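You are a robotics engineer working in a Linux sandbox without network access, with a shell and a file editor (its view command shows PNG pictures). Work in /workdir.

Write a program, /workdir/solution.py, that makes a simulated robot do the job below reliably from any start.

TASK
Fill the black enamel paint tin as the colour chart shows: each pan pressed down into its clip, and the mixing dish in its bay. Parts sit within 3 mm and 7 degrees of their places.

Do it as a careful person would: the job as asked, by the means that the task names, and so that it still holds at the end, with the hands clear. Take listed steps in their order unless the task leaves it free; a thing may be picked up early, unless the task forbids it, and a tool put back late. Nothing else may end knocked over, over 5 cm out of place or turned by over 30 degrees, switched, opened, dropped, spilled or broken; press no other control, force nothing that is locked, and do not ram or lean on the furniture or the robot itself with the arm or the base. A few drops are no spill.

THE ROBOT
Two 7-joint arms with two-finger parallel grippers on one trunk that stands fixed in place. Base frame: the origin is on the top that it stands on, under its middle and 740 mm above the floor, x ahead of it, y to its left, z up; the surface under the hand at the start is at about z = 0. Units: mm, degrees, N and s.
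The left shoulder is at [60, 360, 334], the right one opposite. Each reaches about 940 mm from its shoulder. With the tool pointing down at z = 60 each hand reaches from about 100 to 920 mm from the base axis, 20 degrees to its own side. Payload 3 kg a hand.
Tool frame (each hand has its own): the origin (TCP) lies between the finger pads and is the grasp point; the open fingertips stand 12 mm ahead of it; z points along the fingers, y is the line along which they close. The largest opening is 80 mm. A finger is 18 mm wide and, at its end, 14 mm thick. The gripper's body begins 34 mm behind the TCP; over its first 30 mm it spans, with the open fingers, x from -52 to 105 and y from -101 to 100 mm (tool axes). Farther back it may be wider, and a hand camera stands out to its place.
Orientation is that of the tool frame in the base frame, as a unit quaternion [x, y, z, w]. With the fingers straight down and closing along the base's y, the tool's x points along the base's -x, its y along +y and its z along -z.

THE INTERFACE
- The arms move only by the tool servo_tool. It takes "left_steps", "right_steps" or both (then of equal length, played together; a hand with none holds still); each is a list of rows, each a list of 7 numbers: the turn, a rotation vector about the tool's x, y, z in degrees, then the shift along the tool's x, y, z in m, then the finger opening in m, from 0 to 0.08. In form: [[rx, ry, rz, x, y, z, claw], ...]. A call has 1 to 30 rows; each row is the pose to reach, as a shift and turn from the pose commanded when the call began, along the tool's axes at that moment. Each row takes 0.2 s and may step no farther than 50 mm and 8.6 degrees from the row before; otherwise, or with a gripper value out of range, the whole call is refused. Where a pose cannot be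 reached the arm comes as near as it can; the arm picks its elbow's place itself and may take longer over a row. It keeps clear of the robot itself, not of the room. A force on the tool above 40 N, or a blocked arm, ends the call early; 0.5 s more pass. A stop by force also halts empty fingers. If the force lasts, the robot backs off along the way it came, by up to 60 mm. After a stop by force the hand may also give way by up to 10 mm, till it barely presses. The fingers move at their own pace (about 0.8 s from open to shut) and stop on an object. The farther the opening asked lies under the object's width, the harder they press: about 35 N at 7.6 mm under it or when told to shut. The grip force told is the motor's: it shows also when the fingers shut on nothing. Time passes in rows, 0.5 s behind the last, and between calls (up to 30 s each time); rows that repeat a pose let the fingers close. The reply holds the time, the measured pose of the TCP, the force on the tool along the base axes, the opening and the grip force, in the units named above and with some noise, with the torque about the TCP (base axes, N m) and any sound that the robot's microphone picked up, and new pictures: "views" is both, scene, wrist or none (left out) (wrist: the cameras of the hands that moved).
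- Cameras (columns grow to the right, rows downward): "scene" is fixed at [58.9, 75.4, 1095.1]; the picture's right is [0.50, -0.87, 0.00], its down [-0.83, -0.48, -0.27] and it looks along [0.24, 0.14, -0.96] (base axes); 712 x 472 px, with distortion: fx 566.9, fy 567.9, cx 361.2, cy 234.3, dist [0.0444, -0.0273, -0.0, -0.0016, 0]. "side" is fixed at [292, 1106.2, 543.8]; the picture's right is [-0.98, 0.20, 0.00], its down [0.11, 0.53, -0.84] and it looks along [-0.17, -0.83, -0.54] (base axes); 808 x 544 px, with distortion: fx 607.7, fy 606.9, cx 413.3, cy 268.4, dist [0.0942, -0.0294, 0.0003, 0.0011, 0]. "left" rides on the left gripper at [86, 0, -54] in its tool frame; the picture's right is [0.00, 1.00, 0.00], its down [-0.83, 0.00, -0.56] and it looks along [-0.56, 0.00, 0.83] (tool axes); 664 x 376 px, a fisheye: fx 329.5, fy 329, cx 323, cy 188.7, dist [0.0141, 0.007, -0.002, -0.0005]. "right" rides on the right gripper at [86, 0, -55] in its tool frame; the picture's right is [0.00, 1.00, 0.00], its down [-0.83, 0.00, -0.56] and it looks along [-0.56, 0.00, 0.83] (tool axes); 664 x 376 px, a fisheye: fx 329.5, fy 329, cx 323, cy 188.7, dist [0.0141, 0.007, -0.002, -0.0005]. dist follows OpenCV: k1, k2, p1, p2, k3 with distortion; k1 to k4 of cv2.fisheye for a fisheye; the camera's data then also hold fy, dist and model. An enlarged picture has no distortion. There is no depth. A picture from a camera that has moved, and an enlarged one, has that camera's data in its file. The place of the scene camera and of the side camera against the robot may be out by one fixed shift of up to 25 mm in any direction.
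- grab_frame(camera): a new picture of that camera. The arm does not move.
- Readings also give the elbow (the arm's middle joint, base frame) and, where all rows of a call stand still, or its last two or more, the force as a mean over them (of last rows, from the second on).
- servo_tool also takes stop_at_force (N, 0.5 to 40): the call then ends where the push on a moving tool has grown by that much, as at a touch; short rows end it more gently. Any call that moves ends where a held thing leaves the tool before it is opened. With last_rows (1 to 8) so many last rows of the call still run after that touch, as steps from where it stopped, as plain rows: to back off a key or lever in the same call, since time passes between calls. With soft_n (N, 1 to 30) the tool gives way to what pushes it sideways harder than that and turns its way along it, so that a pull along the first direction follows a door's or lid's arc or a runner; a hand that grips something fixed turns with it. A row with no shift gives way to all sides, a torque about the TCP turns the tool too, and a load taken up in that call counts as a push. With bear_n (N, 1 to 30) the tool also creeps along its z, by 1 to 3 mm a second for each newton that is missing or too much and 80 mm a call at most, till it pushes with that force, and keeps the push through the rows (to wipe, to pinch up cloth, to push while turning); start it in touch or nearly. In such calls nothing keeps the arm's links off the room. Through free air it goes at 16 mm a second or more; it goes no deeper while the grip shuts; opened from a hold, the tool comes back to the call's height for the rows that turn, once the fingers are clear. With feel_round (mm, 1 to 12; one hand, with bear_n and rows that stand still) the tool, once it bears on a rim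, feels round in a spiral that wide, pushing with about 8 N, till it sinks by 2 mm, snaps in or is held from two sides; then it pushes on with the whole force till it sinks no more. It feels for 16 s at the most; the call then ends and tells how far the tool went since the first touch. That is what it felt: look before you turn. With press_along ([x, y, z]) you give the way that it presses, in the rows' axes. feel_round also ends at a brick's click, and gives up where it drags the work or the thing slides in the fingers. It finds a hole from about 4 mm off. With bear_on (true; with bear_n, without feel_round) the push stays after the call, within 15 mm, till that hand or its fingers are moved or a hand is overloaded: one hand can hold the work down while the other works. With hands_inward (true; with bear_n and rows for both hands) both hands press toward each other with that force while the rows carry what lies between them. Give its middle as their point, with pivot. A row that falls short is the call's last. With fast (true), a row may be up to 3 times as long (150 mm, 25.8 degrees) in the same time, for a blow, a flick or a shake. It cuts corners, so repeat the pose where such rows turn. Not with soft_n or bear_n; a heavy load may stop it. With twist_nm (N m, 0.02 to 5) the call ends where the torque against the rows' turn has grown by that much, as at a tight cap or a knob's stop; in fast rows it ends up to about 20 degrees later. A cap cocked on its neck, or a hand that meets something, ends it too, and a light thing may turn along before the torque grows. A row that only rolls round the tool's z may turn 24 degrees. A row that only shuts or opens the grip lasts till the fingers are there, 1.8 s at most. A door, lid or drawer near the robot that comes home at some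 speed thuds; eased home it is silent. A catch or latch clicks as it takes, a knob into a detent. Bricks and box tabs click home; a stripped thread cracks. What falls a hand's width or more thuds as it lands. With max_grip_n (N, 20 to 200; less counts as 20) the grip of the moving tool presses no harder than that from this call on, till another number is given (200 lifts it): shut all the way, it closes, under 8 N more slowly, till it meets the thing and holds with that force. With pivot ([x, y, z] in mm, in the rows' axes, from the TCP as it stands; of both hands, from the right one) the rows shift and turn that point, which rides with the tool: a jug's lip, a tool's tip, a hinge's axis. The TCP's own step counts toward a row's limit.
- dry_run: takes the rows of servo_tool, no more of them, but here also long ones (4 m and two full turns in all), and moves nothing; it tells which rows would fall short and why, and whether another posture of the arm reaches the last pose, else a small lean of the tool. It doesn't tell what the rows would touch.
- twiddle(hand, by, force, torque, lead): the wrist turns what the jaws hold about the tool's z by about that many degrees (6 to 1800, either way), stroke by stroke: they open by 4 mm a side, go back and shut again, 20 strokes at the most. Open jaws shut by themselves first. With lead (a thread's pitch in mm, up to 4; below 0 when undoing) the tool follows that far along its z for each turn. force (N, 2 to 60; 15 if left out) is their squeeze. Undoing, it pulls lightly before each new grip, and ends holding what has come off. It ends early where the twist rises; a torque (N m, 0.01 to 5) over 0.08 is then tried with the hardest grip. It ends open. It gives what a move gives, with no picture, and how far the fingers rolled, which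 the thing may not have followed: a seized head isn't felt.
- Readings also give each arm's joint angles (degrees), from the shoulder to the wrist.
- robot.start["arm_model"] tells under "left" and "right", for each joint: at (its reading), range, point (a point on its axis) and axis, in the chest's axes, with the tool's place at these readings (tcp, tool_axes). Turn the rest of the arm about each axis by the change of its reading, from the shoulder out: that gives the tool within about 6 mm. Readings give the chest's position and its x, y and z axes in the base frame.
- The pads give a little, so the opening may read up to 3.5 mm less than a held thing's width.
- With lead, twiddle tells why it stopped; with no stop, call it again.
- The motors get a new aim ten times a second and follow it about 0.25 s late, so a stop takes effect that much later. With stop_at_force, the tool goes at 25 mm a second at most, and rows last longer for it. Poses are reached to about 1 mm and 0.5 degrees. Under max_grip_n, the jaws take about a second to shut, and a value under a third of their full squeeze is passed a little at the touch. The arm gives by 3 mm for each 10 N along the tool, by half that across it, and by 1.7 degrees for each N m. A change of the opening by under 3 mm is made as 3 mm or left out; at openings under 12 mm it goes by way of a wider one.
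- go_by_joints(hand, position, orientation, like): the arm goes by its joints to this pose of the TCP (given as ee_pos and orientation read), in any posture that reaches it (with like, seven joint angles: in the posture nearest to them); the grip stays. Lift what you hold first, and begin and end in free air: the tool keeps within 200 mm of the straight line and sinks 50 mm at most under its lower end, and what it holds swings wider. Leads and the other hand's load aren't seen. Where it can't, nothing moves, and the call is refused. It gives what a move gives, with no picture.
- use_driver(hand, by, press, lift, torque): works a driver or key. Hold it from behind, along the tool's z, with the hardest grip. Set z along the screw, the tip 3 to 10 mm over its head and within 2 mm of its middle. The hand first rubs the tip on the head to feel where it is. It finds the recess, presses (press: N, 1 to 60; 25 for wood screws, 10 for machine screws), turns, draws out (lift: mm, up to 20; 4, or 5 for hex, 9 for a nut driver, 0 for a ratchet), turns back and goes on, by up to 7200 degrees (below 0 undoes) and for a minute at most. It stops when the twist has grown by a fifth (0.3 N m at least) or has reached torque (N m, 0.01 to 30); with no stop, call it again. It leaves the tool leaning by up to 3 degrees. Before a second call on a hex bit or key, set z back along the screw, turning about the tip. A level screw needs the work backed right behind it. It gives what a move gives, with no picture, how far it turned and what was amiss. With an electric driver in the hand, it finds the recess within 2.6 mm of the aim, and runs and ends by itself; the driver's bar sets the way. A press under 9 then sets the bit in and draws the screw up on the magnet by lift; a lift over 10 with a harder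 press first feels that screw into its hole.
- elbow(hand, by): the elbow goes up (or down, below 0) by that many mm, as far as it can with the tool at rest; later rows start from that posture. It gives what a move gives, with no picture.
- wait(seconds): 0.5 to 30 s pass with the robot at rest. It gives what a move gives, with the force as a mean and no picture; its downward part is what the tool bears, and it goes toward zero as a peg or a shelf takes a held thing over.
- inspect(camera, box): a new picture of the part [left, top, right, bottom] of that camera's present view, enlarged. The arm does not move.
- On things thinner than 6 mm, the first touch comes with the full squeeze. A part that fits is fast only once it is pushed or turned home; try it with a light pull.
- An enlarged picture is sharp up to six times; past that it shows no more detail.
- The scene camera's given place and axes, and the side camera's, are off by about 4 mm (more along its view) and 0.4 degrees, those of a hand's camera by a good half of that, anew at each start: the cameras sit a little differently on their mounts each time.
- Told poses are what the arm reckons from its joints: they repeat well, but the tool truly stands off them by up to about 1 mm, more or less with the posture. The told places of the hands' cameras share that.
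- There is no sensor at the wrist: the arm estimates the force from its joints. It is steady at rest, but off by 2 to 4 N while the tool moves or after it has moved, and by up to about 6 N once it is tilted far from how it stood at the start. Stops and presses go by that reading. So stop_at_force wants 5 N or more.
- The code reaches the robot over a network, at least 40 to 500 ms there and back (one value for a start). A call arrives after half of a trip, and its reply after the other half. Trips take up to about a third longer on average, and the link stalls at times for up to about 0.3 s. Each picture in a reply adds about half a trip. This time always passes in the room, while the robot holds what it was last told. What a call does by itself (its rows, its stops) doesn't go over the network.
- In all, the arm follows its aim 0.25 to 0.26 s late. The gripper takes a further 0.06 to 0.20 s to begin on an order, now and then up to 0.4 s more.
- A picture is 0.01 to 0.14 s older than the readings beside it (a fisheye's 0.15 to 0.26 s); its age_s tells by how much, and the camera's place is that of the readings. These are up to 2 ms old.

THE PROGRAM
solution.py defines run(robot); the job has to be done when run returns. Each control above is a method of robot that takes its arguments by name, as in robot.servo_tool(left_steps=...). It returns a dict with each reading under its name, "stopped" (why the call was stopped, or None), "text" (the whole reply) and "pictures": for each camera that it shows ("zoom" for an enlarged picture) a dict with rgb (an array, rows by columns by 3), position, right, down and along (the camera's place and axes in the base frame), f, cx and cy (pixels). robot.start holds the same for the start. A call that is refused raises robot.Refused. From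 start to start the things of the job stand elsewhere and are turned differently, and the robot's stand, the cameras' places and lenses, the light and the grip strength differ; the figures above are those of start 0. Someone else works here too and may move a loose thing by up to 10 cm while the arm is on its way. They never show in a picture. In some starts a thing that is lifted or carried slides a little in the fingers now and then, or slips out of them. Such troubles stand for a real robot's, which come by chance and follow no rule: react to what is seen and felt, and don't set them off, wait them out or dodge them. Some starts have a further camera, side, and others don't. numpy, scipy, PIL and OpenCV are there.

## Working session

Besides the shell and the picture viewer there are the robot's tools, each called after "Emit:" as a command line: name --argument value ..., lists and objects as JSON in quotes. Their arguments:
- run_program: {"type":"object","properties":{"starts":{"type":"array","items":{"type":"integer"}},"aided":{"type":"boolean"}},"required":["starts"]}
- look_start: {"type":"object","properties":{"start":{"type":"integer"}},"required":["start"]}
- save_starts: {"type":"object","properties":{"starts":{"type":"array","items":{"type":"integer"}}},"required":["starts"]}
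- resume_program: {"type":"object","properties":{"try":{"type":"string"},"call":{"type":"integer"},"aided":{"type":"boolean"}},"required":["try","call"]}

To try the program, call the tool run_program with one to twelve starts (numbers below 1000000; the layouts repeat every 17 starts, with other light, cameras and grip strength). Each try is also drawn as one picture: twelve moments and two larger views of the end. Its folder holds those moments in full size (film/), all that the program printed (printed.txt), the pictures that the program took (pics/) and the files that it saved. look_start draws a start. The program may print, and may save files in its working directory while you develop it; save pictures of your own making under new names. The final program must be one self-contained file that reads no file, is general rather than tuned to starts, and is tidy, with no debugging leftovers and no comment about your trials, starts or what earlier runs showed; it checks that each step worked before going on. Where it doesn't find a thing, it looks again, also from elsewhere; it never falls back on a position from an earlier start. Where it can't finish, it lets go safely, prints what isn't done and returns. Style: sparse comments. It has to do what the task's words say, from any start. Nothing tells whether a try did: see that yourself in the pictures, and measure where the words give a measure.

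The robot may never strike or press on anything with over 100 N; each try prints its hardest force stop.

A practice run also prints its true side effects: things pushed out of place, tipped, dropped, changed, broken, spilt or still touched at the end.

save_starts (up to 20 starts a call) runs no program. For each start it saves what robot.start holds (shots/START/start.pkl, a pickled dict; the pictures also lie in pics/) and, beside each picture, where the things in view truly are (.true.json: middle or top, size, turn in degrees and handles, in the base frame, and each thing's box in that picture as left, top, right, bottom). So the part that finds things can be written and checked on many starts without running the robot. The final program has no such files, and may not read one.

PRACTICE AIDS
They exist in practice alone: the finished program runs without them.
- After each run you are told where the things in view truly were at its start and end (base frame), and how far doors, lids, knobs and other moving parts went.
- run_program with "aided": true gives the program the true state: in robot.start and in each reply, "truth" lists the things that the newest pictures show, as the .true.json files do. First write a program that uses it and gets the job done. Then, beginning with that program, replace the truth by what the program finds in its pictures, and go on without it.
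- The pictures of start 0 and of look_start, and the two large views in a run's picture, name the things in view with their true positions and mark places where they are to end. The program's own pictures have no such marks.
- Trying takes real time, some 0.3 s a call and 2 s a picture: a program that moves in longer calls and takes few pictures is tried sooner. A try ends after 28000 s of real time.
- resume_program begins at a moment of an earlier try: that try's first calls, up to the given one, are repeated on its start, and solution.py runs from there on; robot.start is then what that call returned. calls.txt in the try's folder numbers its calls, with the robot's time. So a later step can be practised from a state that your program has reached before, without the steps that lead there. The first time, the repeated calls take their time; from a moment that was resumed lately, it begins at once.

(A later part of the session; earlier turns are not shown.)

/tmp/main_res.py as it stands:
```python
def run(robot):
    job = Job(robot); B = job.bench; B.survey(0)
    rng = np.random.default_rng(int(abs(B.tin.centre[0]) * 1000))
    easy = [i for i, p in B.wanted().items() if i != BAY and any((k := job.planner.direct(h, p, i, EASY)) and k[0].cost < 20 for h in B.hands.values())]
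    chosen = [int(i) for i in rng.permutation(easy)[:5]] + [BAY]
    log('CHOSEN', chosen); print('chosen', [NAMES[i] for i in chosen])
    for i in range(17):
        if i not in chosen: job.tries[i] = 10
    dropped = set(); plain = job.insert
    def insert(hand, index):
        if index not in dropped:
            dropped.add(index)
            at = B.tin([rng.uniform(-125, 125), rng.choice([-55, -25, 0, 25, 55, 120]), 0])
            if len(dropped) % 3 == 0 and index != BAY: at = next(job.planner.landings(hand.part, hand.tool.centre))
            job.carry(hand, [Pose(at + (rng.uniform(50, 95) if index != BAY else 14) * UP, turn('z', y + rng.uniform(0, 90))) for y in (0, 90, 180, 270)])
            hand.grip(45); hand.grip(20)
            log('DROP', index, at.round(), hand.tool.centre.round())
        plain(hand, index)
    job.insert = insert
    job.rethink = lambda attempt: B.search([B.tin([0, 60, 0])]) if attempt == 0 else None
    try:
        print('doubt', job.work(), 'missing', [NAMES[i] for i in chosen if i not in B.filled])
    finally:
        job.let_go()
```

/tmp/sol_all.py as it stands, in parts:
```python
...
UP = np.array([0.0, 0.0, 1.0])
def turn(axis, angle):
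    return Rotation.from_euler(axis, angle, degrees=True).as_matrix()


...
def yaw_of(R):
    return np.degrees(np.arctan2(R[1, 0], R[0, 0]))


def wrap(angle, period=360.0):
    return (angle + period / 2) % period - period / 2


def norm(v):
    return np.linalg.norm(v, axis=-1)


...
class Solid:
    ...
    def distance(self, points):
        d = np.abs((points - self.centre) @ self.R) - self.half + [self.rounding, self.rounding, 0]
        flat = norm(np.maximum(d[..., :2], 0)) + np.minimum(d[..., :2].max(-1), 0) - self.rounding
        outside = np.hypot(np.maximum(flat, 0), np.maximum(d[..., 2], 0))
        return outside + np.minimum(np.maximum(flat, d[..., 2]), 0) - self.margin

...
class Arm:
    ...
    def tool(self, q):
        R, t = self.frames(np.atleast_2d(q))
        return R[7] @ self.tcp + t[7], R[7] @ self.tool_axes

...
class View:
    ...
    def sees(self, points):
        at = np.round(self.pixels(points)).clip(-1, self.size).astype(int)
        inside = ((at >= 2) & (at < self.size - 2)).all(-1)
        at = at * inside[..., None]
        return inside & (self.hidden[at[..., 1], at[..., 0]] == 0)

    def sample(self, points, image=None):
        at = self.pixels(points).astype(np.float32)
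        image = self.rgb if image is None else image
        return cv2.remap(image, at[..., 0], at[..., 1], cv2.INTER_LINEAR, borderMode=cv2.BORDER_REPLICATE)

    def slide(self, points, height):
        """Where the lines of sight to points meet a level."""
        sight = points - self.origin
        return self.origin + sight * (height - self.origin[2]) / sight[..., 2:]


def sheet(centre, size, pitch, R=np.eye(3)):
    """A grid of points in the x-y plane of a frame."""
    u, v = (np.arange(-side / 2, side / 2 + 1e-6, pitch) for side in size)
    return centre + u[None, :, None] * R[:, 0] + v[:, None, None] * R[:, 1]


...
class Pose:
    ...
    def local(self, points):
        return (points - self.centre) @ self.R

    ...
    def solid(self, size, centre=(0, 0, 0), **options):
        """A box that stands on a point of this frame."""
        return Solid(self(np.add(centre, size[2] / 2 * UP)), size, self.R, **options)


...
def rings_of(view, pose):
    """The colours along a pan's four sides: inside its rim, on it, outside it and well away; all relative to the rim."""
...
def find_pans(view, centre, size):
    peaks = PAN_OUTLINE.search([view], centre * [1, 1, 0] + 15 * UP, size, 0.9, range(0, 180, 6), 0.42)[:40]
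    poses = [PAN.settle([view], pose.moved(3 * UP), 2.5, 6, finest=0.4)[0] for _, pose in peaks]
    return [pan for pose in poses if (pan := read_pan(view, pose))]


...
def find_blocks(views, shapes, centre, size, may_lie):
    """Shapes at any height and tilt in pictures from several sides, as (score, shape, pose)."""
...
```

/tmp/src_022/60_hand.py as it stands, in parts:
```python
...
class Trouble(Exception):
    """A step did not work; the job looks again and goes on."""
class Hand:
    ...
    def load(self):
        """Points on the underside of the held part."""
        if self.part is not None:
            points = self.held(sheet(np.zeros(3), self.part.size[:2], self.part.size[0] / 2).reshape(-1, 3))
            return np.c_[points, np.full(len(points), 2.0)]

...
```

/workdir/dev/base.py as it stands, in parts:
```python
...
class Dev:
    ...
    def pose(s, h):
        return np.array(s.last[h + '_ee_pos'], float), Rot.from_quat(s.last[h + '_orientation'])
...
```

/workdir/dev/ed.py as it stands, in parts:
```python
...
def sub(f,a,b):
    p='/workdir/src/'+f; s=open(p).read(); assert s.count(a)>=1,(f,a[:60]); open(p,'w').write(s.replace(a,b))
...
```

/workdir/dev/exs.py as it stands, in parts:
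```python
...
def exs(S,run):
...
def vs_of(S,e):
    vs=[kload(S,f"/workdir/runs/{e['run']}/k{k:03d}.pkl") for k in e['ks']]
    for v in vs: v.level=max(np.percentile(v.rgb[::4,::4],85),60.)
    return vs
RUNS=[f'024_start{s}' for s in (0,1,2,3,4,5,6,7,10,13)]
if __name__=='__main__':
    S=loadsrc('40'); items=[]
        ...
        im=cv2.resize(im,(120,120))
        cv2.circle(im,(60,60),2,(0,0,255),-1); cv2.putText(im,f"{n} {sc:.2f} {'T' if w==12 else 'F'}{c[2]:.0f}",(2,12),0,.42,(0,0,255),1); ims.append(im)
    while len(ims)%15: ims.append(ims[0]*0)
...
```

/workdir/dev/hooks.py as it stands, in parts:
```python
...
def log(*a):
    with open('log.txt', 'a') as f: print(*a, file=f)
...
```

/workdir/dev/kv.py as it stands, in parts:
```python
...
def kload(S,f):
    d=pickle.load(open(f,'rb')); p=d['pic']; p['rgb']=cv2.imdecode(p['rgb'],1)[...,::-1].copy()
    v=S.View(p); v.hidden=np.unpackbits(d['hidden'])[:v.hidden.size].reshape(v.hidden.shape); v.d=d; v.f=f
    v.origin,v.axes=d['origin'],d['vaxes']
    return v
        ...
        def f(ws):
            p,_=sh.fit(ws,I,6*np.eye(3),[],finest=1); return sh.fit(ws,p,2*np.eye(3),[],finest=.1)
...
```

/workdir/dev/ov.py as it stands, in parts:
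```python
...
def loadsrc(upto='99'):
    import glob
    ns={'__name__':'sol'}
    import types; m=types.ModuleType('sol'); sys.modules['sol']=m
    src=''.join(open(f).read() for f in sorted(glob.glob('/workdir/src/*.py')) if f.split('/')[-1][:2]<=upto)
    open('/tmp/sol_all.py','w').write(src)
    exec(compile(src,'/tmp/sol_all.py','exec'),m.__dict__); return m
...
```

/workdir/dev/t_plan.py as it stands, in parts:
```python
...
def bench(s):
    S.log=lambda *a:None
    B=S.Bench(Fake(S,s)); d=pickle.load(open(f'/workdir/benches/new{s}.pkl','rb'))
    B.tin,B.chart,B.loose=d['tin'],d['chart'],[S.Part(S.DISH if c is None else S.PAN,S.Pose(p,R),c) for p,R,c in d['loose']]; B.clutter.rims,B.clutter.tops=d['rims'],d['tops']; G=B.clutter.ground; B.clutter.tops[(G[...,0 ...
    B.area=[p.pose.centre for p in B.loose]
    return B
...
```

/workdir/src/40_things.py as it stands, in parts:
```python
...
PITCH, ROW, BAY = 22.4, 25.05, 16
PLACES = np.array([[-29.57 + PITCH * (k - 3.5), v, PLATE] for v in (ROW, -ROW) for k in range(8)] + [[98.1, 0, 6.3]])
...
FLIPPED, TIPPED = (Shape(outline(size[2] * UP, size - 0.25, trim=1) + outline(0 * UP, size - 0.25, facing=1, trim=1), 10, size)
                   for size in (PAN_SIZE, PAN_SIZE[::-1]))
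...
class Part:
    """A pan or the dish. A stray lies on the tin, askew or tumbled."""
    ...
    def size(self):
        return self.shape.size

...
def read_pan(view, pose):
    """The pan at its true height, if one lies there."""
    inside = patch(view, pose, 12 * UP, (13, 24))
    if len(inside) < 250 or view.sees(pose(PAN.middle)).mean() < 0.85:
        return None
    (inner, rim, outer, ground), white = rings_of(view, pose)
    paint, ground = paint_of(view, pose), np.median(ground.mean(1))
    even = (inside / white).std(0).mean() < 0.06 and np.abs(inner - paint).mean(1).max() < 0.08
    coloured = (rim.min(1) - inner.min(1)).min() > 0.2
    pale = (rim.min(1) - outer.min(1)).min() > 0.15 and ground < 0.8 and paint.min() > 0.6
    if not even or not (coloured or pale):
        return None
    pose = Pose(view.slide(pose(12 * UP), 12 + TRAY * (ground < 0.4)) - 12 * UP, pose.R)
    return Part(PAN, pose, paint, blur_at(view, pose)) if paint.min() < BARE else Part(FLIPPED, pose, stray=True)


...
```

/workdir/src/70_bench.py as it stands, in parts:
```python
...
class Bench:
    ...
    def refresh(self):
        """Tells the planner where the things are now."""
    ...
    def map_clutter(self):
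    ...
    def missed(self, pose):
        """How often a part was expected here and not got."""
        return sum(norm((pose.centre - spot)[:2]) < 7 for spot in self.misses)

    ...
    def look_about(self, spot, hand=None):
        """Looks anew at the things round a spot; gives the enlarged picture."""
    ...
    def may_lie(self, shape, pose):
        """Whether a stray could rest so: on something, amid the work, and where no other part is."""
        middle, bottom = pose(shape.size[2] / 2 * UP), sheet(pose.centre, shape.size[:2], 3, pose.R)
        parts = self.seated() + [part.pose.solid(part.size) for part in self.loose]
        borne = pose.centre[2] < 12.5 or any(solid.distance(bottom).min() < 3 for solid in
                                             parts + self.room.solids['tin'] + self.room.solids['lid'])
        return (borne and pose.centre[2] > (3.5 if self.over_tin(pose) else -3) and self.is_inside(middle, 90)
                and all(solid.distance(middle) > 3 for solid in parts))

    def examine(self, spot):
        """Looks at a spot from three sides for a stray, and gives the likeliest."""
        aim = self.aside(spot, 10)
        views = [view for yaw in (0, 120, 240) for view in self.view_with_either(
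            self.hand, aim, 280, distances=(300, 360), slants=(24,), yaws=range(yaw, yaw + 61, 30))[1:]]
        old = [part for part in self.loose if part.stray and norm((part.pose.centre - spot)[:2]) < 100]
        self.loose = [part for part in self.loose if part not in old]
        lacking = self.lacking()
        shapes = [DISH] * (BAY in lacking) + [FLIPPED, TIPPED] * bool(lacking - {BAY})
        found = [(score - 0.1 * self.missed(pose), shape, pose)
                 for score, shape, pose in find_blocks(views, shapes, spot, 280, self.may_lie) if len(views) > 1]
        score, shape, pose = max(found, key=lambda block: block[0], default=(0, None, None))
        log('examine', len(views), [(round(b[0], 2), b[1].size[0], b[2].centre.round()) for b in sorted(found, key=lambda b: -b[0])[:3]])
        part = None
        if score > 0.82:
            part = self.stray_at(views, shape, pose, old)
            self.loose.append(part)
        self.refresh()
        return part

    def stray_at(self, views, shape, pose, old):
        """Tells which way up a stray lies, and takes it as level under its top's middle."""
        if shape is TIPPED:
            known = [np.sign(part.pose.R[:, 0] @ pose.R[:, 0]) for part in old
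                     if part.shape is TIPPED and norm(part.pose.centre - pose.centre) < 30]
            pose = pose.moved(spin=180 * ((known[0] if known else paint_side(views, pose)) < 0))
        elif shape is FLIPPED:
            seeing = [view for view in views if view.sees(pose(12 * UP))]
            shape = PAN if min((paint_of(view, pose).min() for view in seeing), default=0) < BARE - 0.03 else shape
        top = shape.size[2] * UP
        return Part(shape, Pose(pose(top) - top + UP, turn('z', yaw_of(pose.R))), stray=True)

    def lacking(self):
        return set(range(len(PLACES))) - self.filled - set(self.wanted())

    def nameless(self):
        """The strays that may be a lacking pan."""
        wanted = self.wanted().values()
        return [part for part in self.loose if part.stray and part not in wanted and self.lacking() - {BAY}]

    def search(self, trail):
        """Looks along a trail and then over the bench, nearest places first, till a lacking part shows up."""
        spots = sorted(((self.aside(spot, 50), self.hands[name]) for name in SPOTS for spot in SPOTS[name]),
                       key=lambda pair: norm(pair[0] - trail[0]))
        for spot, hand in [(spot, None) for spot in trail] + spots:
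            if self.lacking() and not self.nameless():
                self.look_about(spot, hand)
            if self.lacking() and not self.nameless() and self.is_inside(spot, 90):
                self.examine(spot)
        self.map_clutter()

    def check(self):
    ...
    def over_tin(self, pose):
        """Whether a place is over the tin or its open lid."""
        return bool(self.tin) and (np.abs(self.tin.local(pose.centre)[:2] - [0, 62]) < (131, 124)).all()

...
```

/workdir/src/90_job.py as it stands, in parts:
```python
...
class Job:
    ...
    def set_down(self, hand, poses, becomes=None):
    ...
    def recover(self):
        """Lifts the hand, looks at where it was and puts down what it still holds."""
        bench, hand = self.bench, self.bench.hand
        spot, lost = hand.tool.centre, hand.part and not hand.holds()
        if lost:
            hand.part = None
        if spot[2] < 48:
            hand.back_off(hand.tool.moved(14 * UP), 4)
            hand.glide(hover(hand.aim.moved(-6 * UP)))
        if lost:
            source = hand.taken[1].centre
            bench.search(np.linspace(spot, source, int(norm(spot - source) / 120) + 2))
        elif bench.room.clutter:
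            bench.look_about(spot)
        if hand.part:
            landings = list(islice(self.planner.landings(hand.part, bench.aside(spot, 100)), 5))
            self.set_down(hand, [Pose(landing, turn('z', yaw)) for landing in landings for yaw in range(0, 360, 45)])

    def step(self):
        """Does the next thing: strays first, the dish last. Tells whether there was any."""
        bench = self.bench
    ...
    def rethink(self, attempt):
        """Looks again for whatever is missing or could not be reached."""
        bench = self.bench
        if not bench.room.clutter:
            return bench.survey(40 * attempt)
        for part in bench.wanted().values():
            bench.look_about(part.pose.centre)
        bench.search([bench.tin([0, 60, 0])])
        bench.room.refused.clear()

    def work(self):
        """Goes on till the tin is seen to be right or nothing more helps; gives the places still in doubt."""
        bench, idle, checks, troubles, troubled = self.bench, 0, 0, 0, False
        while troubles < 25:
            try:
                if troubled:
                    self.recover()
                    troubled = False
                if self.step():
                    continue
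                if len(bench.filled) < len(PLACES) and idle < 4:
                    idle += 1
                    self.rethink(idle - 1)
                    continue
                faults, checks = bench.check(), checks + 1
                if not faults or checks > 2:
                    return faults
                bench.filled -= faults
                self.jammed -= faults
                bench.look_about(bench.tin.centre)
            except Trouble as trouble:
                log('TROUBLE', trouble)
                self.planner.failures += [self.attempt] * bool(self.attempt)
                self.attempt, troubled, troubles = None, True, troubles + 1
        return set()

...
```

View /workdir/v/t.png

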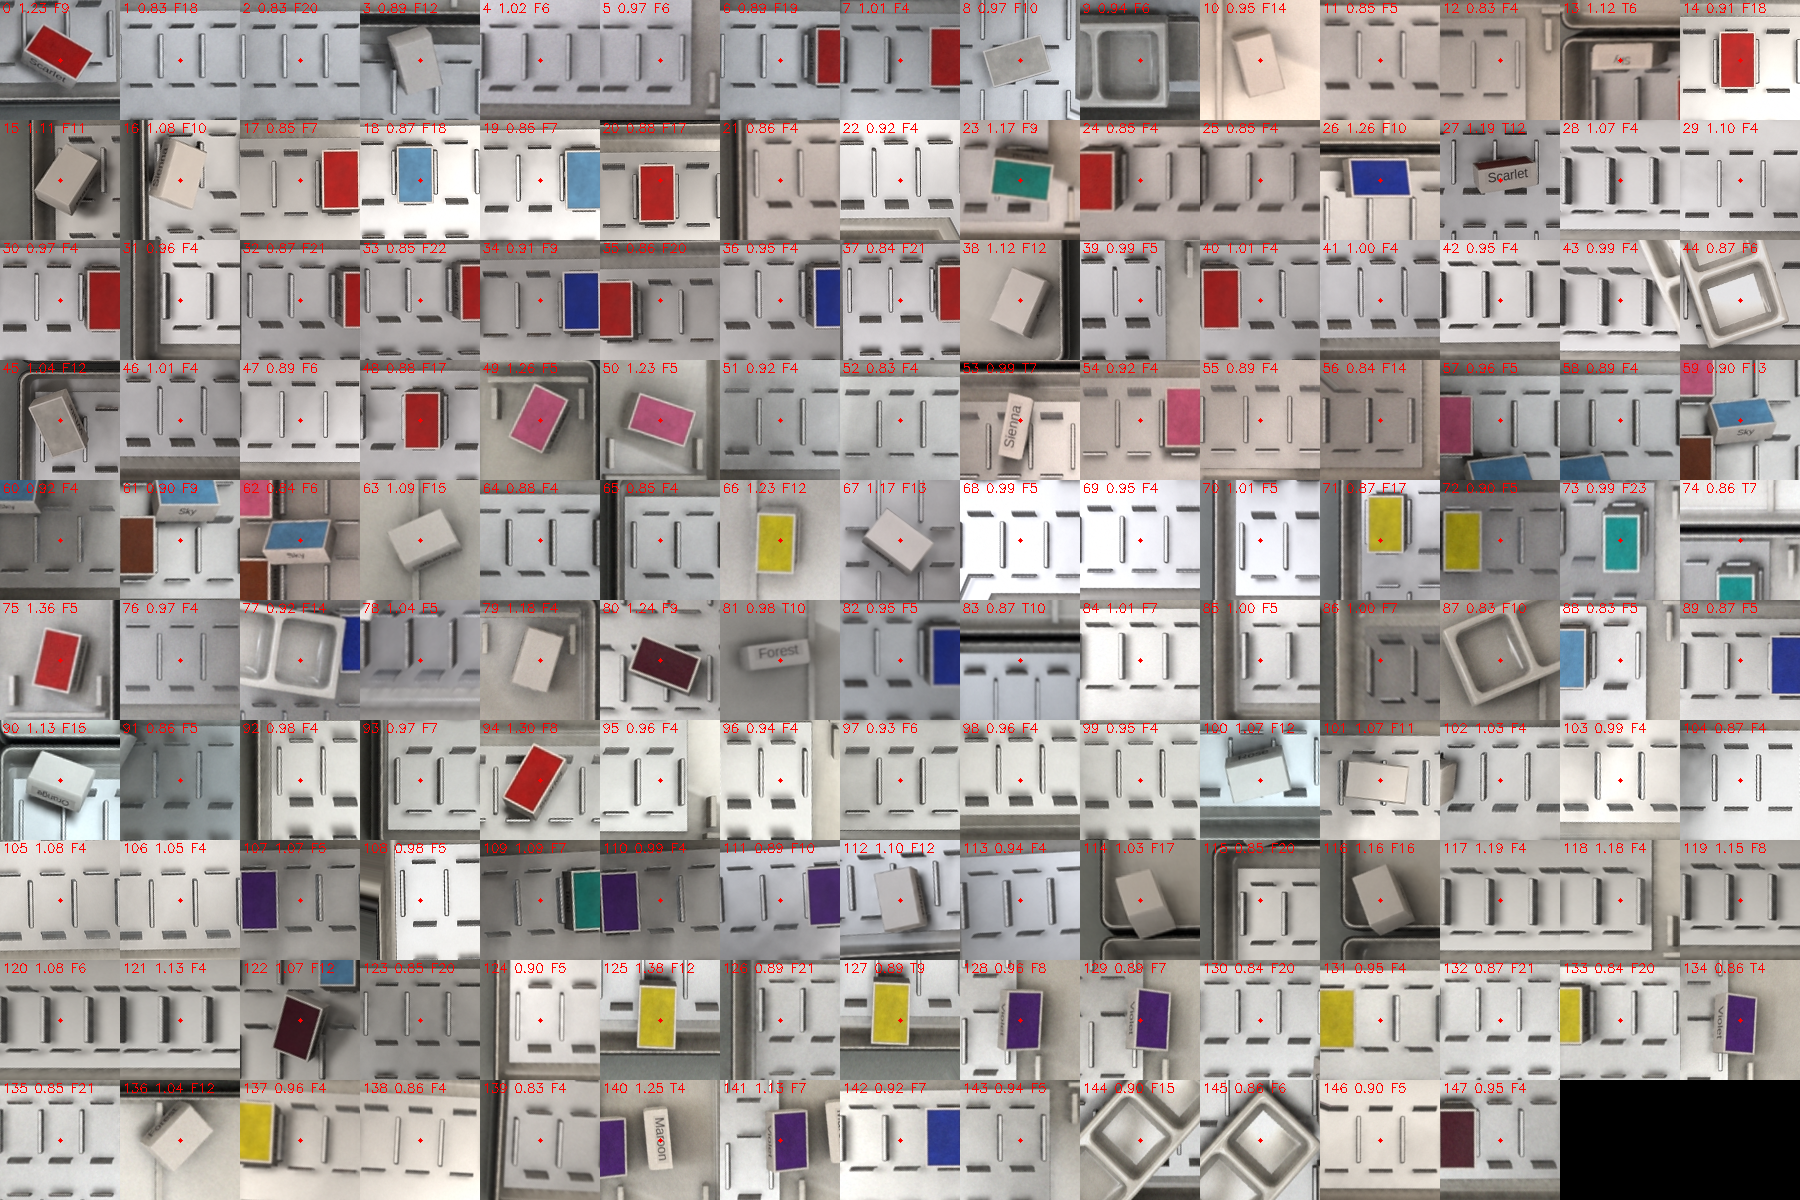

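```bash
cd /workdir && cat > /tmp/a.py <<'E'
import sys; sys.path.insert(0,'/workdir/dev')
from exs import *
S=loadsrc('40')
for run,at in (('024_start1',(257,259,19)),('024_start7',(166,-33,22)),('024_start10',(278,371,20))):
    L=open(f'runs/{run}/log.txt').read().split('\n'); n0=[i for i,l in enumerate(L) if l.startswith('DROP 16')][0]
    E=[e for e in exs(S,run) if e['line']>n0]
    for e in E[:2]:
        vs=vs_of(S,e); c=np.array(at,float)
        print(run,e['ks'],[v.slide(v.origin+v.axes[:,2],10).round() for v in vs][:1],[v.sees(S.sheet(c+[0,0,16],(100,100),5)).mean().round(2) for v in vs])
    e=E[0]; vs=vs_of(S,e)
    print([(round(b[0],2),b[2].centre.round()) for b in S.find_blocks(vs,[S.DISH],c,280,lambda s,p:True)][:3])
E
python3 /tmp/a.py; sed -n '/DROP 16/,$p' runs/024_start1/log.txt | cut -c1-110 | head -22
```

```text
024_start1 [233, 235, 237] [array([335., 121.,  10.])] [np.float64(0.98), np.float64(0.45), np.float64(0.23)]
024_start1 [241, 243, 245] [array([375.,  48.,  10.])] [np.float64(0.61), np.float64(0.0), np.float64(0.0)]
[(np.float64(0.57), array([335., 174.,  -2.])), (np.float64(0.53), array([286., 175.,   3.])), (np.float64(0.53), array([329., 199.,  -1.]))]
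024_start7 [233, 235, 237] [array([381.,  30.,  10.])] [np.float64(0.57), np.float64(0.73), np.float64(0.91)]
024_start7 [241, 243, 245] [array([427.,  60.,  10.])] [np.float64(0.07), np.float64(0.37), np.float64(0.65)]
[(np.float64(1.2), array([167., -32.,  22.])), (np.float64(0.73), array([187.,  -7.,  22.])), (np.float64(0.71), array([160., -37.,   8.]))]
024_start10 [136, 138, 140] [array([345., 155.,  10.])] [np.float64(0.09), np.float64(0.58), np.float64(0.12)]
024_start10 [144, 146, 148] [array([355., 131.,  10.])] [np.float64(0.39), np.float64(0.02), np.float64(0.0)]
[]
DROP 16 [251. 258.   0.] [251. 258.  79.]
    1422.9 r [259.6 160.9  76.2] w 20.5 q 45 29 22 121 -18 37 -6 F [0.6, 0.0, -0.4]  
    1424.5 r [313.5  63.7  70.9] w 20.5 q 57 20 1 138 -1 22 -32 F [0.7, 0.7, 1.9]  
TROUBLE the part was lost
    1426.3 r [278.5 106.4 226.1] w 20.5 q 78 5 -7 128 -28 54 -60 F [-0.4, 0.6, -1.2]  
picture 230 right whole
picture 231 right zoom
find tin 0.61 [311.9 161.6   1.2]
   old 281 0.63 new 281 0.63
    1430.8 r [285.7  31.9 230.5] w 20.5 q 62 -7 -2 144 0 43 0 F [0.9, 0.2, 0.6]  
picture 232 right whole
picture 233 right zoom
    1434.2 r [321.6  32.6 230.2] w 20.5 q 62 -4 -6 140 0 44 -63 F [1.0, -0.3, 0.2]  
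picture 234 right whole
picture 235 right zoom
    1438.7 r [321.4  94.  230.1] w 20.5 q 61 3 -1 130 0 46 -179 F [0.9, -1.6, 1.0]  
picture 236 right whole
picture 237 right zoom
examine 3 []
    1444.2 r [311.   -4.8 225.8] w 20.5 q 66 -8 -4 146 -34 48 -63 F [-0.5, 0.6, 0.5]  
picture 238 right whole
picture 239 right zoom
```

```bash
cd /workdir && cat > /tmp/a.py <<'E'
import sys; sys.path.insert(0,'/workdir/dev')
from exs import *
S=loadsrc('40'); ims=[]
for run in ('022_start0','022_start9','021_start34','024_start0'):
    vs=[kload(S,f) for f in sorted(glob.glob(f'runs/{run}/k*.pkl'))[:40]]
    c=np.array([348,-335,12.])
    vs=[v for v in vs if v.fisheye is None and v.sees(c)]
    for v in sorted(vs,key=lambda v:np.linalg.norm(v.origin-c))[:2]:
        v.level=max(np.percentile(v.rgb[::4,::4],85),60.)
        im=v.sample(S.sheet(c,(120,120),0.4))[::-1,:,::-1].copy()[:300,:300]; cv2.circle(im,(150,150),2,(0,0,255),-1); ims.append(im)
        print(run,v.f[-8:],[(p.pose.centre.round(),p.colour,p.stray) for p in S.find_pans(v,c,100)])
while len(ims)%4: ims.append(ims[0]*0)
cv2.imwrite('/workdir/v/t.png',np.vstack([np.hstack(ims[i:i+4]) for i in range(0,len(ims),4)]))
E
python3 /tmp/a.py
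```

```text
022_start0 k006.pkl [(array([ 350., -335.,    0.]), array([0.87961859, 0.87142857, 0.86721504]), False)]
022_start0 k008.pkl []
022_start9 k006.pkl []
022_start9 k008.pkl []
021_start34 k006.pkl [(array([ 346., -340.,    0.]), array([0.87735849, 0.86650485, 0.86032138]), False)]
021_start34 k008.pkl []
024_start0 k006.pkl []
024_start0 k008.pkl []
```

View /workdir/v/t.png

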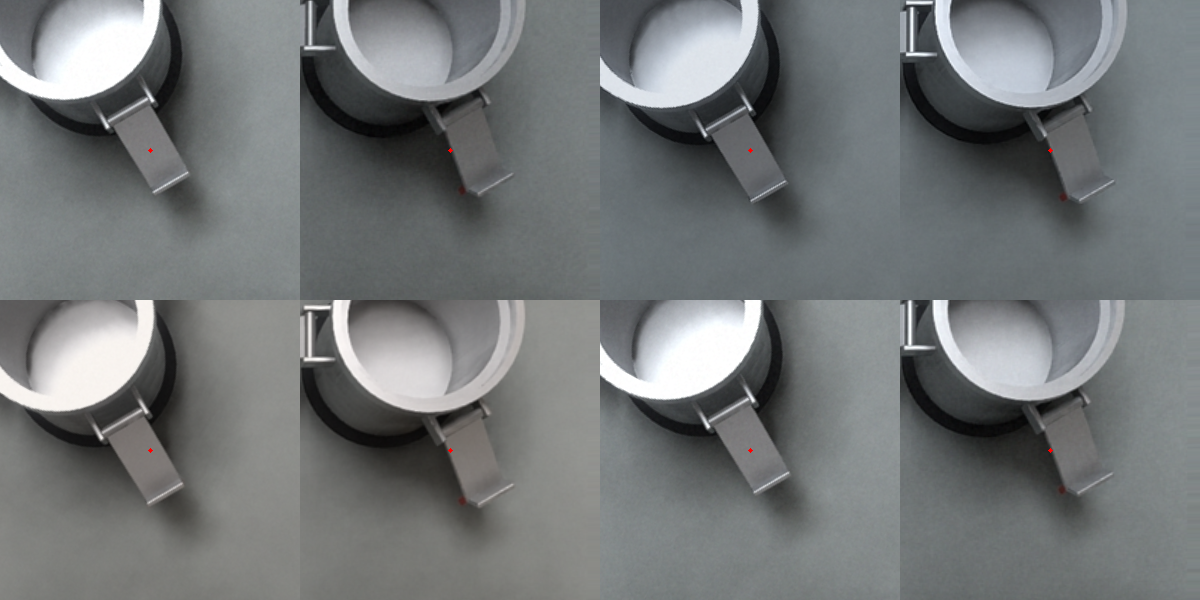

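```bash
cd /workdir && cat > /tmp/a.py <<'E'
import sys; sys.path.insert(0,'/workdir/dev')
from exs import *
from multiprocessing import Pool
cv2.setNumThreads(1)
S=loadsrc('40')
def job(run):
    s=int(run.split('start')[1]); d=pickle.load(open(f'benches/new{s%17}.pkl','rb'))
    W=[p for p,R,c in d['loose'] if c is not None and c.min()>0.7]
    if s%17 in (0,9): W=W+[np.array([348,-335,0.])]
    vs=[kload(S,f) for f in sorted(glob.glob(f'runs/{run}/k*.pkl'))[:36]]; out=[]
    for c in W:
        for v in vs:
            if v.fisheye is None and v.sees(c+[0,0,12]):
                v.level=max(np.percentile(v.rgb[::4,::4],85),60.)
                for p in S.find_pans(v,c,70):
                    if p.colour is None or p.colour.min()>0.6:
                        pose=S.Pose(v.slide(p.pose(12*S.UP),15)-12*S.UP,p.pose.R)
                        (inner,rim,outer,ground),white=S.rings_of(v,pose)
                        out.append((s,*p.pose.centre.round(),white.mean()/v.level,np.median(ground.mean(1)),ground.mean(1).max(),(rim.min(1)-outer.min(1)).min(),white.mean()))
    return out
runs=[r.split('/')[-1] for r in sorted(glob.glob('runs/02[12]_start*'))]
with Pool(2) as P: R=np.array(sum(P.map(job,runs),[]))
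bad=np.linalg.norm(R[:,1:3]-[348,-335],axis=1)<15
print(len(runs),len(R)); print(R[bad].round(2)); print(np.percentile(R[~bad][:,4:],[0,2,10,50,90,98,100],axis=0).round(2)); print(R[~bad][np.argsort(R[~bad][:,4])[:4]].round(2))
E
python3 /tmp/a.py; sed -n 1,30p src/30_camera.py
```

```text
20 49
[[  34.    346.   -340.      0.      0.96    0.58    0.62    0.15  137.83]
 [  34.    346.   -340.      0.      0.95    0.58    0.62    0.15  137.44]
 [  43.    352.   -333.      0.      0.96    0.57    0.64    0.15  126.56]
 [   0.    350.   -335.      0.      0.94    0.58    0.65    0.16  140.56]]
[[  0.85   0.25   0.27   0.32 150.61]
 [  1.02   0.25   0.27   0.38 154.38]
 [  1.15   0.26   0.29   0.4  174.64]
 [  1.38   0.59   0.61   0.47 203.06]
 [  1.56   0.62   0.66   0.74 229.03]
 [  1.62   0.65   0.71   0.78 237.74]
 [  1.63   0.67   0.73   0.79 249.28]]
[[  30.    536.   -104.      0.      0.85    0.62    0.63    0.42  150.61]
 [  18.    147.    -14.      0.      1.04    0.62    0.65    0.41  205.83]
 [  32.    282.    -50.      6.      1.09    0.27    0.28    0.77  232.67]
 [   1.    144.    -14.      0.      1.12    0.56    0.6     0.46  227.17]]
# ---------------------------------------------------------------- pictures

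class View:
    """A picture with its camera."""

    def __init__(self, picture, shift=0.0):
        self.rgb = np.asarray(picture['rgb'])
        self.origin = np.array(picture['position'], float) + shift
        self.axes = np.array([picture['right'], picture['down'], picture['along']], float).T
        self.focal = np.array([picture['f'], picture.get('fy', picture['f'])])
        self.middle = np.array([picture['cx'], picture['cy']])
        self.fisheye = picture['dist'] if picture.get('model') == 'fisheye' else None
        self.size = np.array(self.rgb.shape[1::-1])
        self.hidden = np.zeros(self.rgb.shape[:2], np.uint8)
        self.level = max(np.percentile(self.rgb[::4, ::4], 85), 60.0)

    def pixels(self, points):
        local = (np.asarray(points) - self.origin) @ self.axes
        if self.fisheye is None:
            return local[..., :2] / np.maximum(local[..., 2:], 1e-3) * self.focal + self.middle
        off = norm(local[..., :2]) + 1e-9
        angle = np.minimum(np.arctan2(off, local[..., 2]), 1.4)
        angle = angle * np.polyval([*self.fisheye[::-1], 1], angle ** 2)
        return local[..., :2] * (angle / off)[..., None] * self.focal + self.middle

    def hide(self, balls):
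        """Masks what the balls cover."""
        ring = np.linspace(0, 2 * np.pi, 14)[:, None]
        for ball in balls:
            sight = ball[:3] - self.origin
```

```bash
cd /workdir && cp -r src /tmp/src_024 && cat > /tmp/e.py <<'E'
import sys; sys.path.insert(0,'/workdir/dev')
from ed import *
sub('40_things.py',"pale = (rim.min(1) - outer.min(1)).min() > 0.15","pale = (rim.min(1) - outer.min(1)).min() > 0.24")
sub('70_bench.py','''        borne = pose.centre[2] < 12.5 or any(solid.distance(bottom).min() < 3 for solid in
                                             parts + self.room.solids['tin'] + self.room.solids['lid'])
        return (borne and pose.centre[2] > (3.5 if self.over_tin(pose) else -3) and self.is_inside(middle, 90)
                and all(solid.distance(middle) > 3 for solid in parts))
''','''        borne = pose.centre[2] < 12.5 or any(solid.distance(bottom).min() < 3 for solid in
                                             parts + self.room.solids['tin'] + self.room.solids['lid'])
        low, high = (9, 12.5) if self.in_line(shape, pose) else (3.5 if self.over_tin(pose) else -3, np.inf)
        return (borne and low < pose.centre[2] < high and self.is_inside(middle, 90)
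                and all(solid.distance(middle) > 3 for solid in parts))

    def in_line(self, shape, pose):
        """Whether a pan would lie square in a row of clips, where an empty clip looks much like one."""
        top = self.tin.local(pose(12 * UP))
        return (shape is FLIPPED and (np.abs(top - PLACES[:BAY])[:, :2] < (12, 7)).all(1).any()
                and abs(wrap(yaw_of(pose.R) - yaw_of(self.tin.R), 180)) < 9)
''')
sub('70_bench.py','''        found = [(score - 0.1 * self.missed(pose), shape, pose)
                 for score, shape, pose in find_blocks(views, shapes, spot, 280, self.may_lie) if len(views) > 1]
''','''        blocks = find_blocks(views, shapes, spot, 280, self.may_lie) if len(views) > 1 else []
        found = [(score - 0.1 * (self.missed(pose) + self.in_line(shape, pose)), shape, pose)
                 for score, shape, pose in blocks]
''')
sub('70_bench.py','''        return Part(shape, Pose(pose(top) - top + UP, turn('z', yaw_of(pose.R))), stray=True)
''','''        return Part(shape, Pose(np.maximum(pose(top) - top + UP, [-np.inf, -np.inf, 0]), turn('z', yaw_of(pose.R))), stray=True)
''')
sub('70_bench.py','''            if self.lacking() and not self.nameless():
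                self.look_about(spot, hand)
            if self.lacking() and not self.nameless() and self.is_inside(spot, 90):
                self.examine(spot)
        self.map_clutter()
''','''            if self.is_short():
                self.look_about(spot, hand)
            if self.is_short() and self.is_inside(spot, 90):
                self.examine(spot)
        self.map_clutter()
''')
sub('70_bench.py','''    def search(self, trail):''','''    def is_short(self):
        """Whether a part is lacking and there is no stray that may be it."""
        return bool(self.lacking()) and not self.nameless()

    def search(self, trail):''')
sub('90_job.py','''            self.set_down(hand, [Pose(landing, turn('z', yaw)) for landing in landings for yaw in range(0, 360, 45)])
''','''            self.set_down(hand, [Pose(landing, turn('z', yaw)) for landing in landings for yaw in range(0, 360, 45)])
            if bench.is_short():
                bench.examine(spot)
''')
sub('90_job.py','''        bench, idle, checks, troubles, troubled = self.bench, 0, 0, 0, False
''','''        bench, idle, checks, troubles, troubled = self.bench, Counter(), 0, 0, False
''')
sub('90_job.py','''                if len(bench.filled) < len(PLACES) and idle < 4:
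                    idle += 1
                    self.rethink(idle - 1)
                    continue
''','''                if (done := len(bench.filled)) < len(PLACES) and idle[done] < 4:
                    idle[done] += 1
                    self.rethink(idle[done] - 1)
                    continue
''')
E
python3 /tmp/e.py && cat > dev/t_ex.py <<'E'
import sys,time; sys.path.insert(0,'/workdir/dev')
from exs import *
from multiprocessing import Pool
cv2.setNumThreads(1)
S=loadsrc('70'); S.log=lambda *a:None
class B(S.Bench):
    def __init__(s,e):
        s.tin=e['tin']; s.filled=set(e['filled']); s.loose=[]; s.chart=None; s.misses=[]
        class R: solids={}
        s.room=R(); s.refresh()
    def is_inside(s,*a): return True
def job(e):
    vs=vs_of(S,e); b=B(e)
    if len(vs)<2: return []
    spot=np.mean([v.slide(v.origin+v.axes[:,2],10) for v in vs],0)
    f=S.find_blocks(vs,[S.FLIPPED,S.TIPPED],spot,280,b.may_lie)
    return sorted([(sc-0.1*b.in_line(sh,p),sh.size[0],p.centre) for sc,sh,p in f],key=lambda c:-c[0])
if __name__=='__main__':
    E=[e for r in RUNS for e in exs(S,r) if any(c[0]>0.82 and c[1]<30 and abs(e['tin'].local(c[2])[0])<135 and -65<e['tin'].local(c[2])[1]<190 for c in e['c'])]
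    print(len(E))
    with Pool(2) as P: R=P.map(job,E,1)
    items=[]
    for e,r in zip(E,R):
        for sc,w,c in r:
            u=e['tin'].local(c)
            if sc>0.75 and abs(u[0])<135 and -65<u[1]<190 and not any(i[0]['run']==e['run'] and np.abs(i[3]-c).max()<4 and i[2]==w for i in items): items.append((e,sc,w,c,u))
    items.sort(key=lambda i:-i[1]); ims=[]
    for n,(e,sc,w,c,u) in enumerate(items):
        vs=vs_of(S,e); top=c+[0,0,12 if w==19 else 19]
        v=min(vs,key=lambda v:(-v.sees(S.sheet(top,(40,40),5)).mean(),np.linalg.norm(v.origin-top)))
        im=cv2.resize(v.sample(S.sheet(top,(59.5,59.5),0.5,e['tin'].R))[::-1,:,::-1].copy(),(100,100))
        cv2.circle(im,(50,50),2,(0,0,255),-1); cv2.putText(im,f"{sc:.2f} {'T' if w==12 else 'F'}{c[2]:.0f}",(2,12),0,.42,(0,0,255),1); ims.append(im)
    while len(ims)%15: ims.append(ims[0]*0)
    cv2.imwrite('/workdir/v/t.png',np.vstack([np.hstack(ims[i:i+15]) for i in range(0,len(ims),15)]))
E
time python3 dev/t_ex.py
```

```text
114
real	3m46.964s
user	7m5.910s
sys	0m19.882s
```

View /workdir/v/t.png

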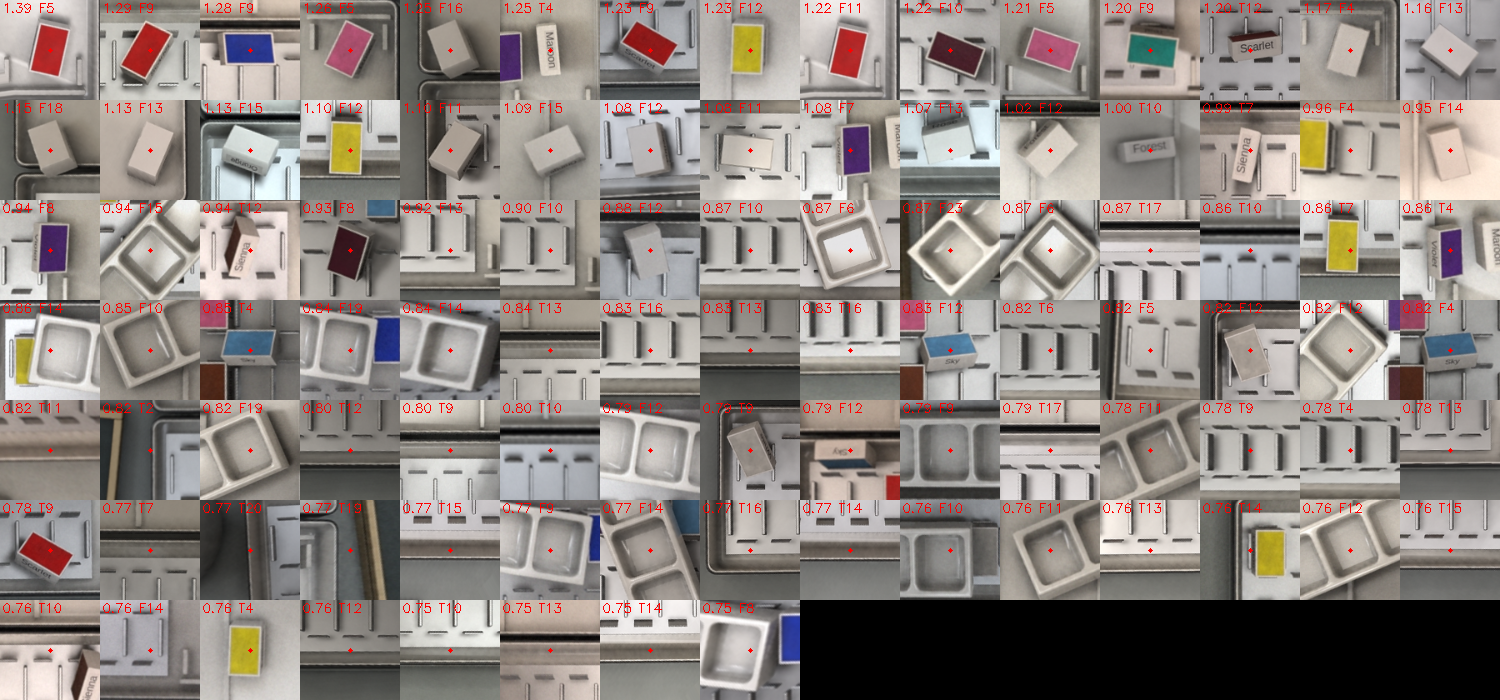

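```bash
cd /workdir && cat > /tmp/e.py <<'E'
import sys; sys.path.insert(0,'/workdir/dev')
from ed import *
sub('70_bench.py','''    def examine(self, spot):''','''    def examine(self, spot, least=0.95):''')
sub('70_bench.py','''        found = [(score - 0.1 * (self.missed(pose) + self.in_line(shape, pose)), shape, pose)
                 for score, shape, pose in blocks]
''','''        found = [(score + 0.15 * any(norm((part.pose.centre - pose.centre)[:2]) < 12 for part in old)
                  - 0.1 * (self.missed(pose) + self.in_line(shape, pose)), shape, pose) for score, shape, pose in blocks]
''')
sub('70_bench.py','''        if score > 0.82:''','''        if score > least:''')
sub('70_bench.py','''    def search(self, trail):''','''    def search(self, trail, least=0.95):''')
sub('70_bench.py','''                self.examine(spot)
        self.map_clutter()''','''                self.examine(spot, least)
        self.map_clutter()''')
sub('90_job.py','''        bench.search([bench.tin([0, 60, 0])])
''','''        bench.search(bench.tin([[-60, 30, 0], [60, 30, 0], [0, 120, 0]]), max(0.95 - 0.08 * attempt, 0.8))
''')
s=open('/tmp/main_res.py').read()
s=s.replace("hand.tool.centre.round())\n","hand.tool.centre.round())\n            raise Trouble('the part was lost')\n")
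s=s.replace("    job.rethink = lambda attempt: B.search([B.tin([0, 60, 0])]) if attempt == 0 else None\n","    job.rethink = lambda attempt: B.lacking() and B.search(B.tin([[-60, 30, 0], [60, 30, 0], [0, 120, 0]]), max(0.95 - 0.08 * attempt, 0.8))\n")
s=s.replace("B.tin.centre[0]) * 1000)","B.tin.centre[0]) * 1000) + 7")
open('/workdir/dev/main_res.py','w').write(s)
E
python3 /tmp/e.py && dev/build.sh
```

```text
built
```

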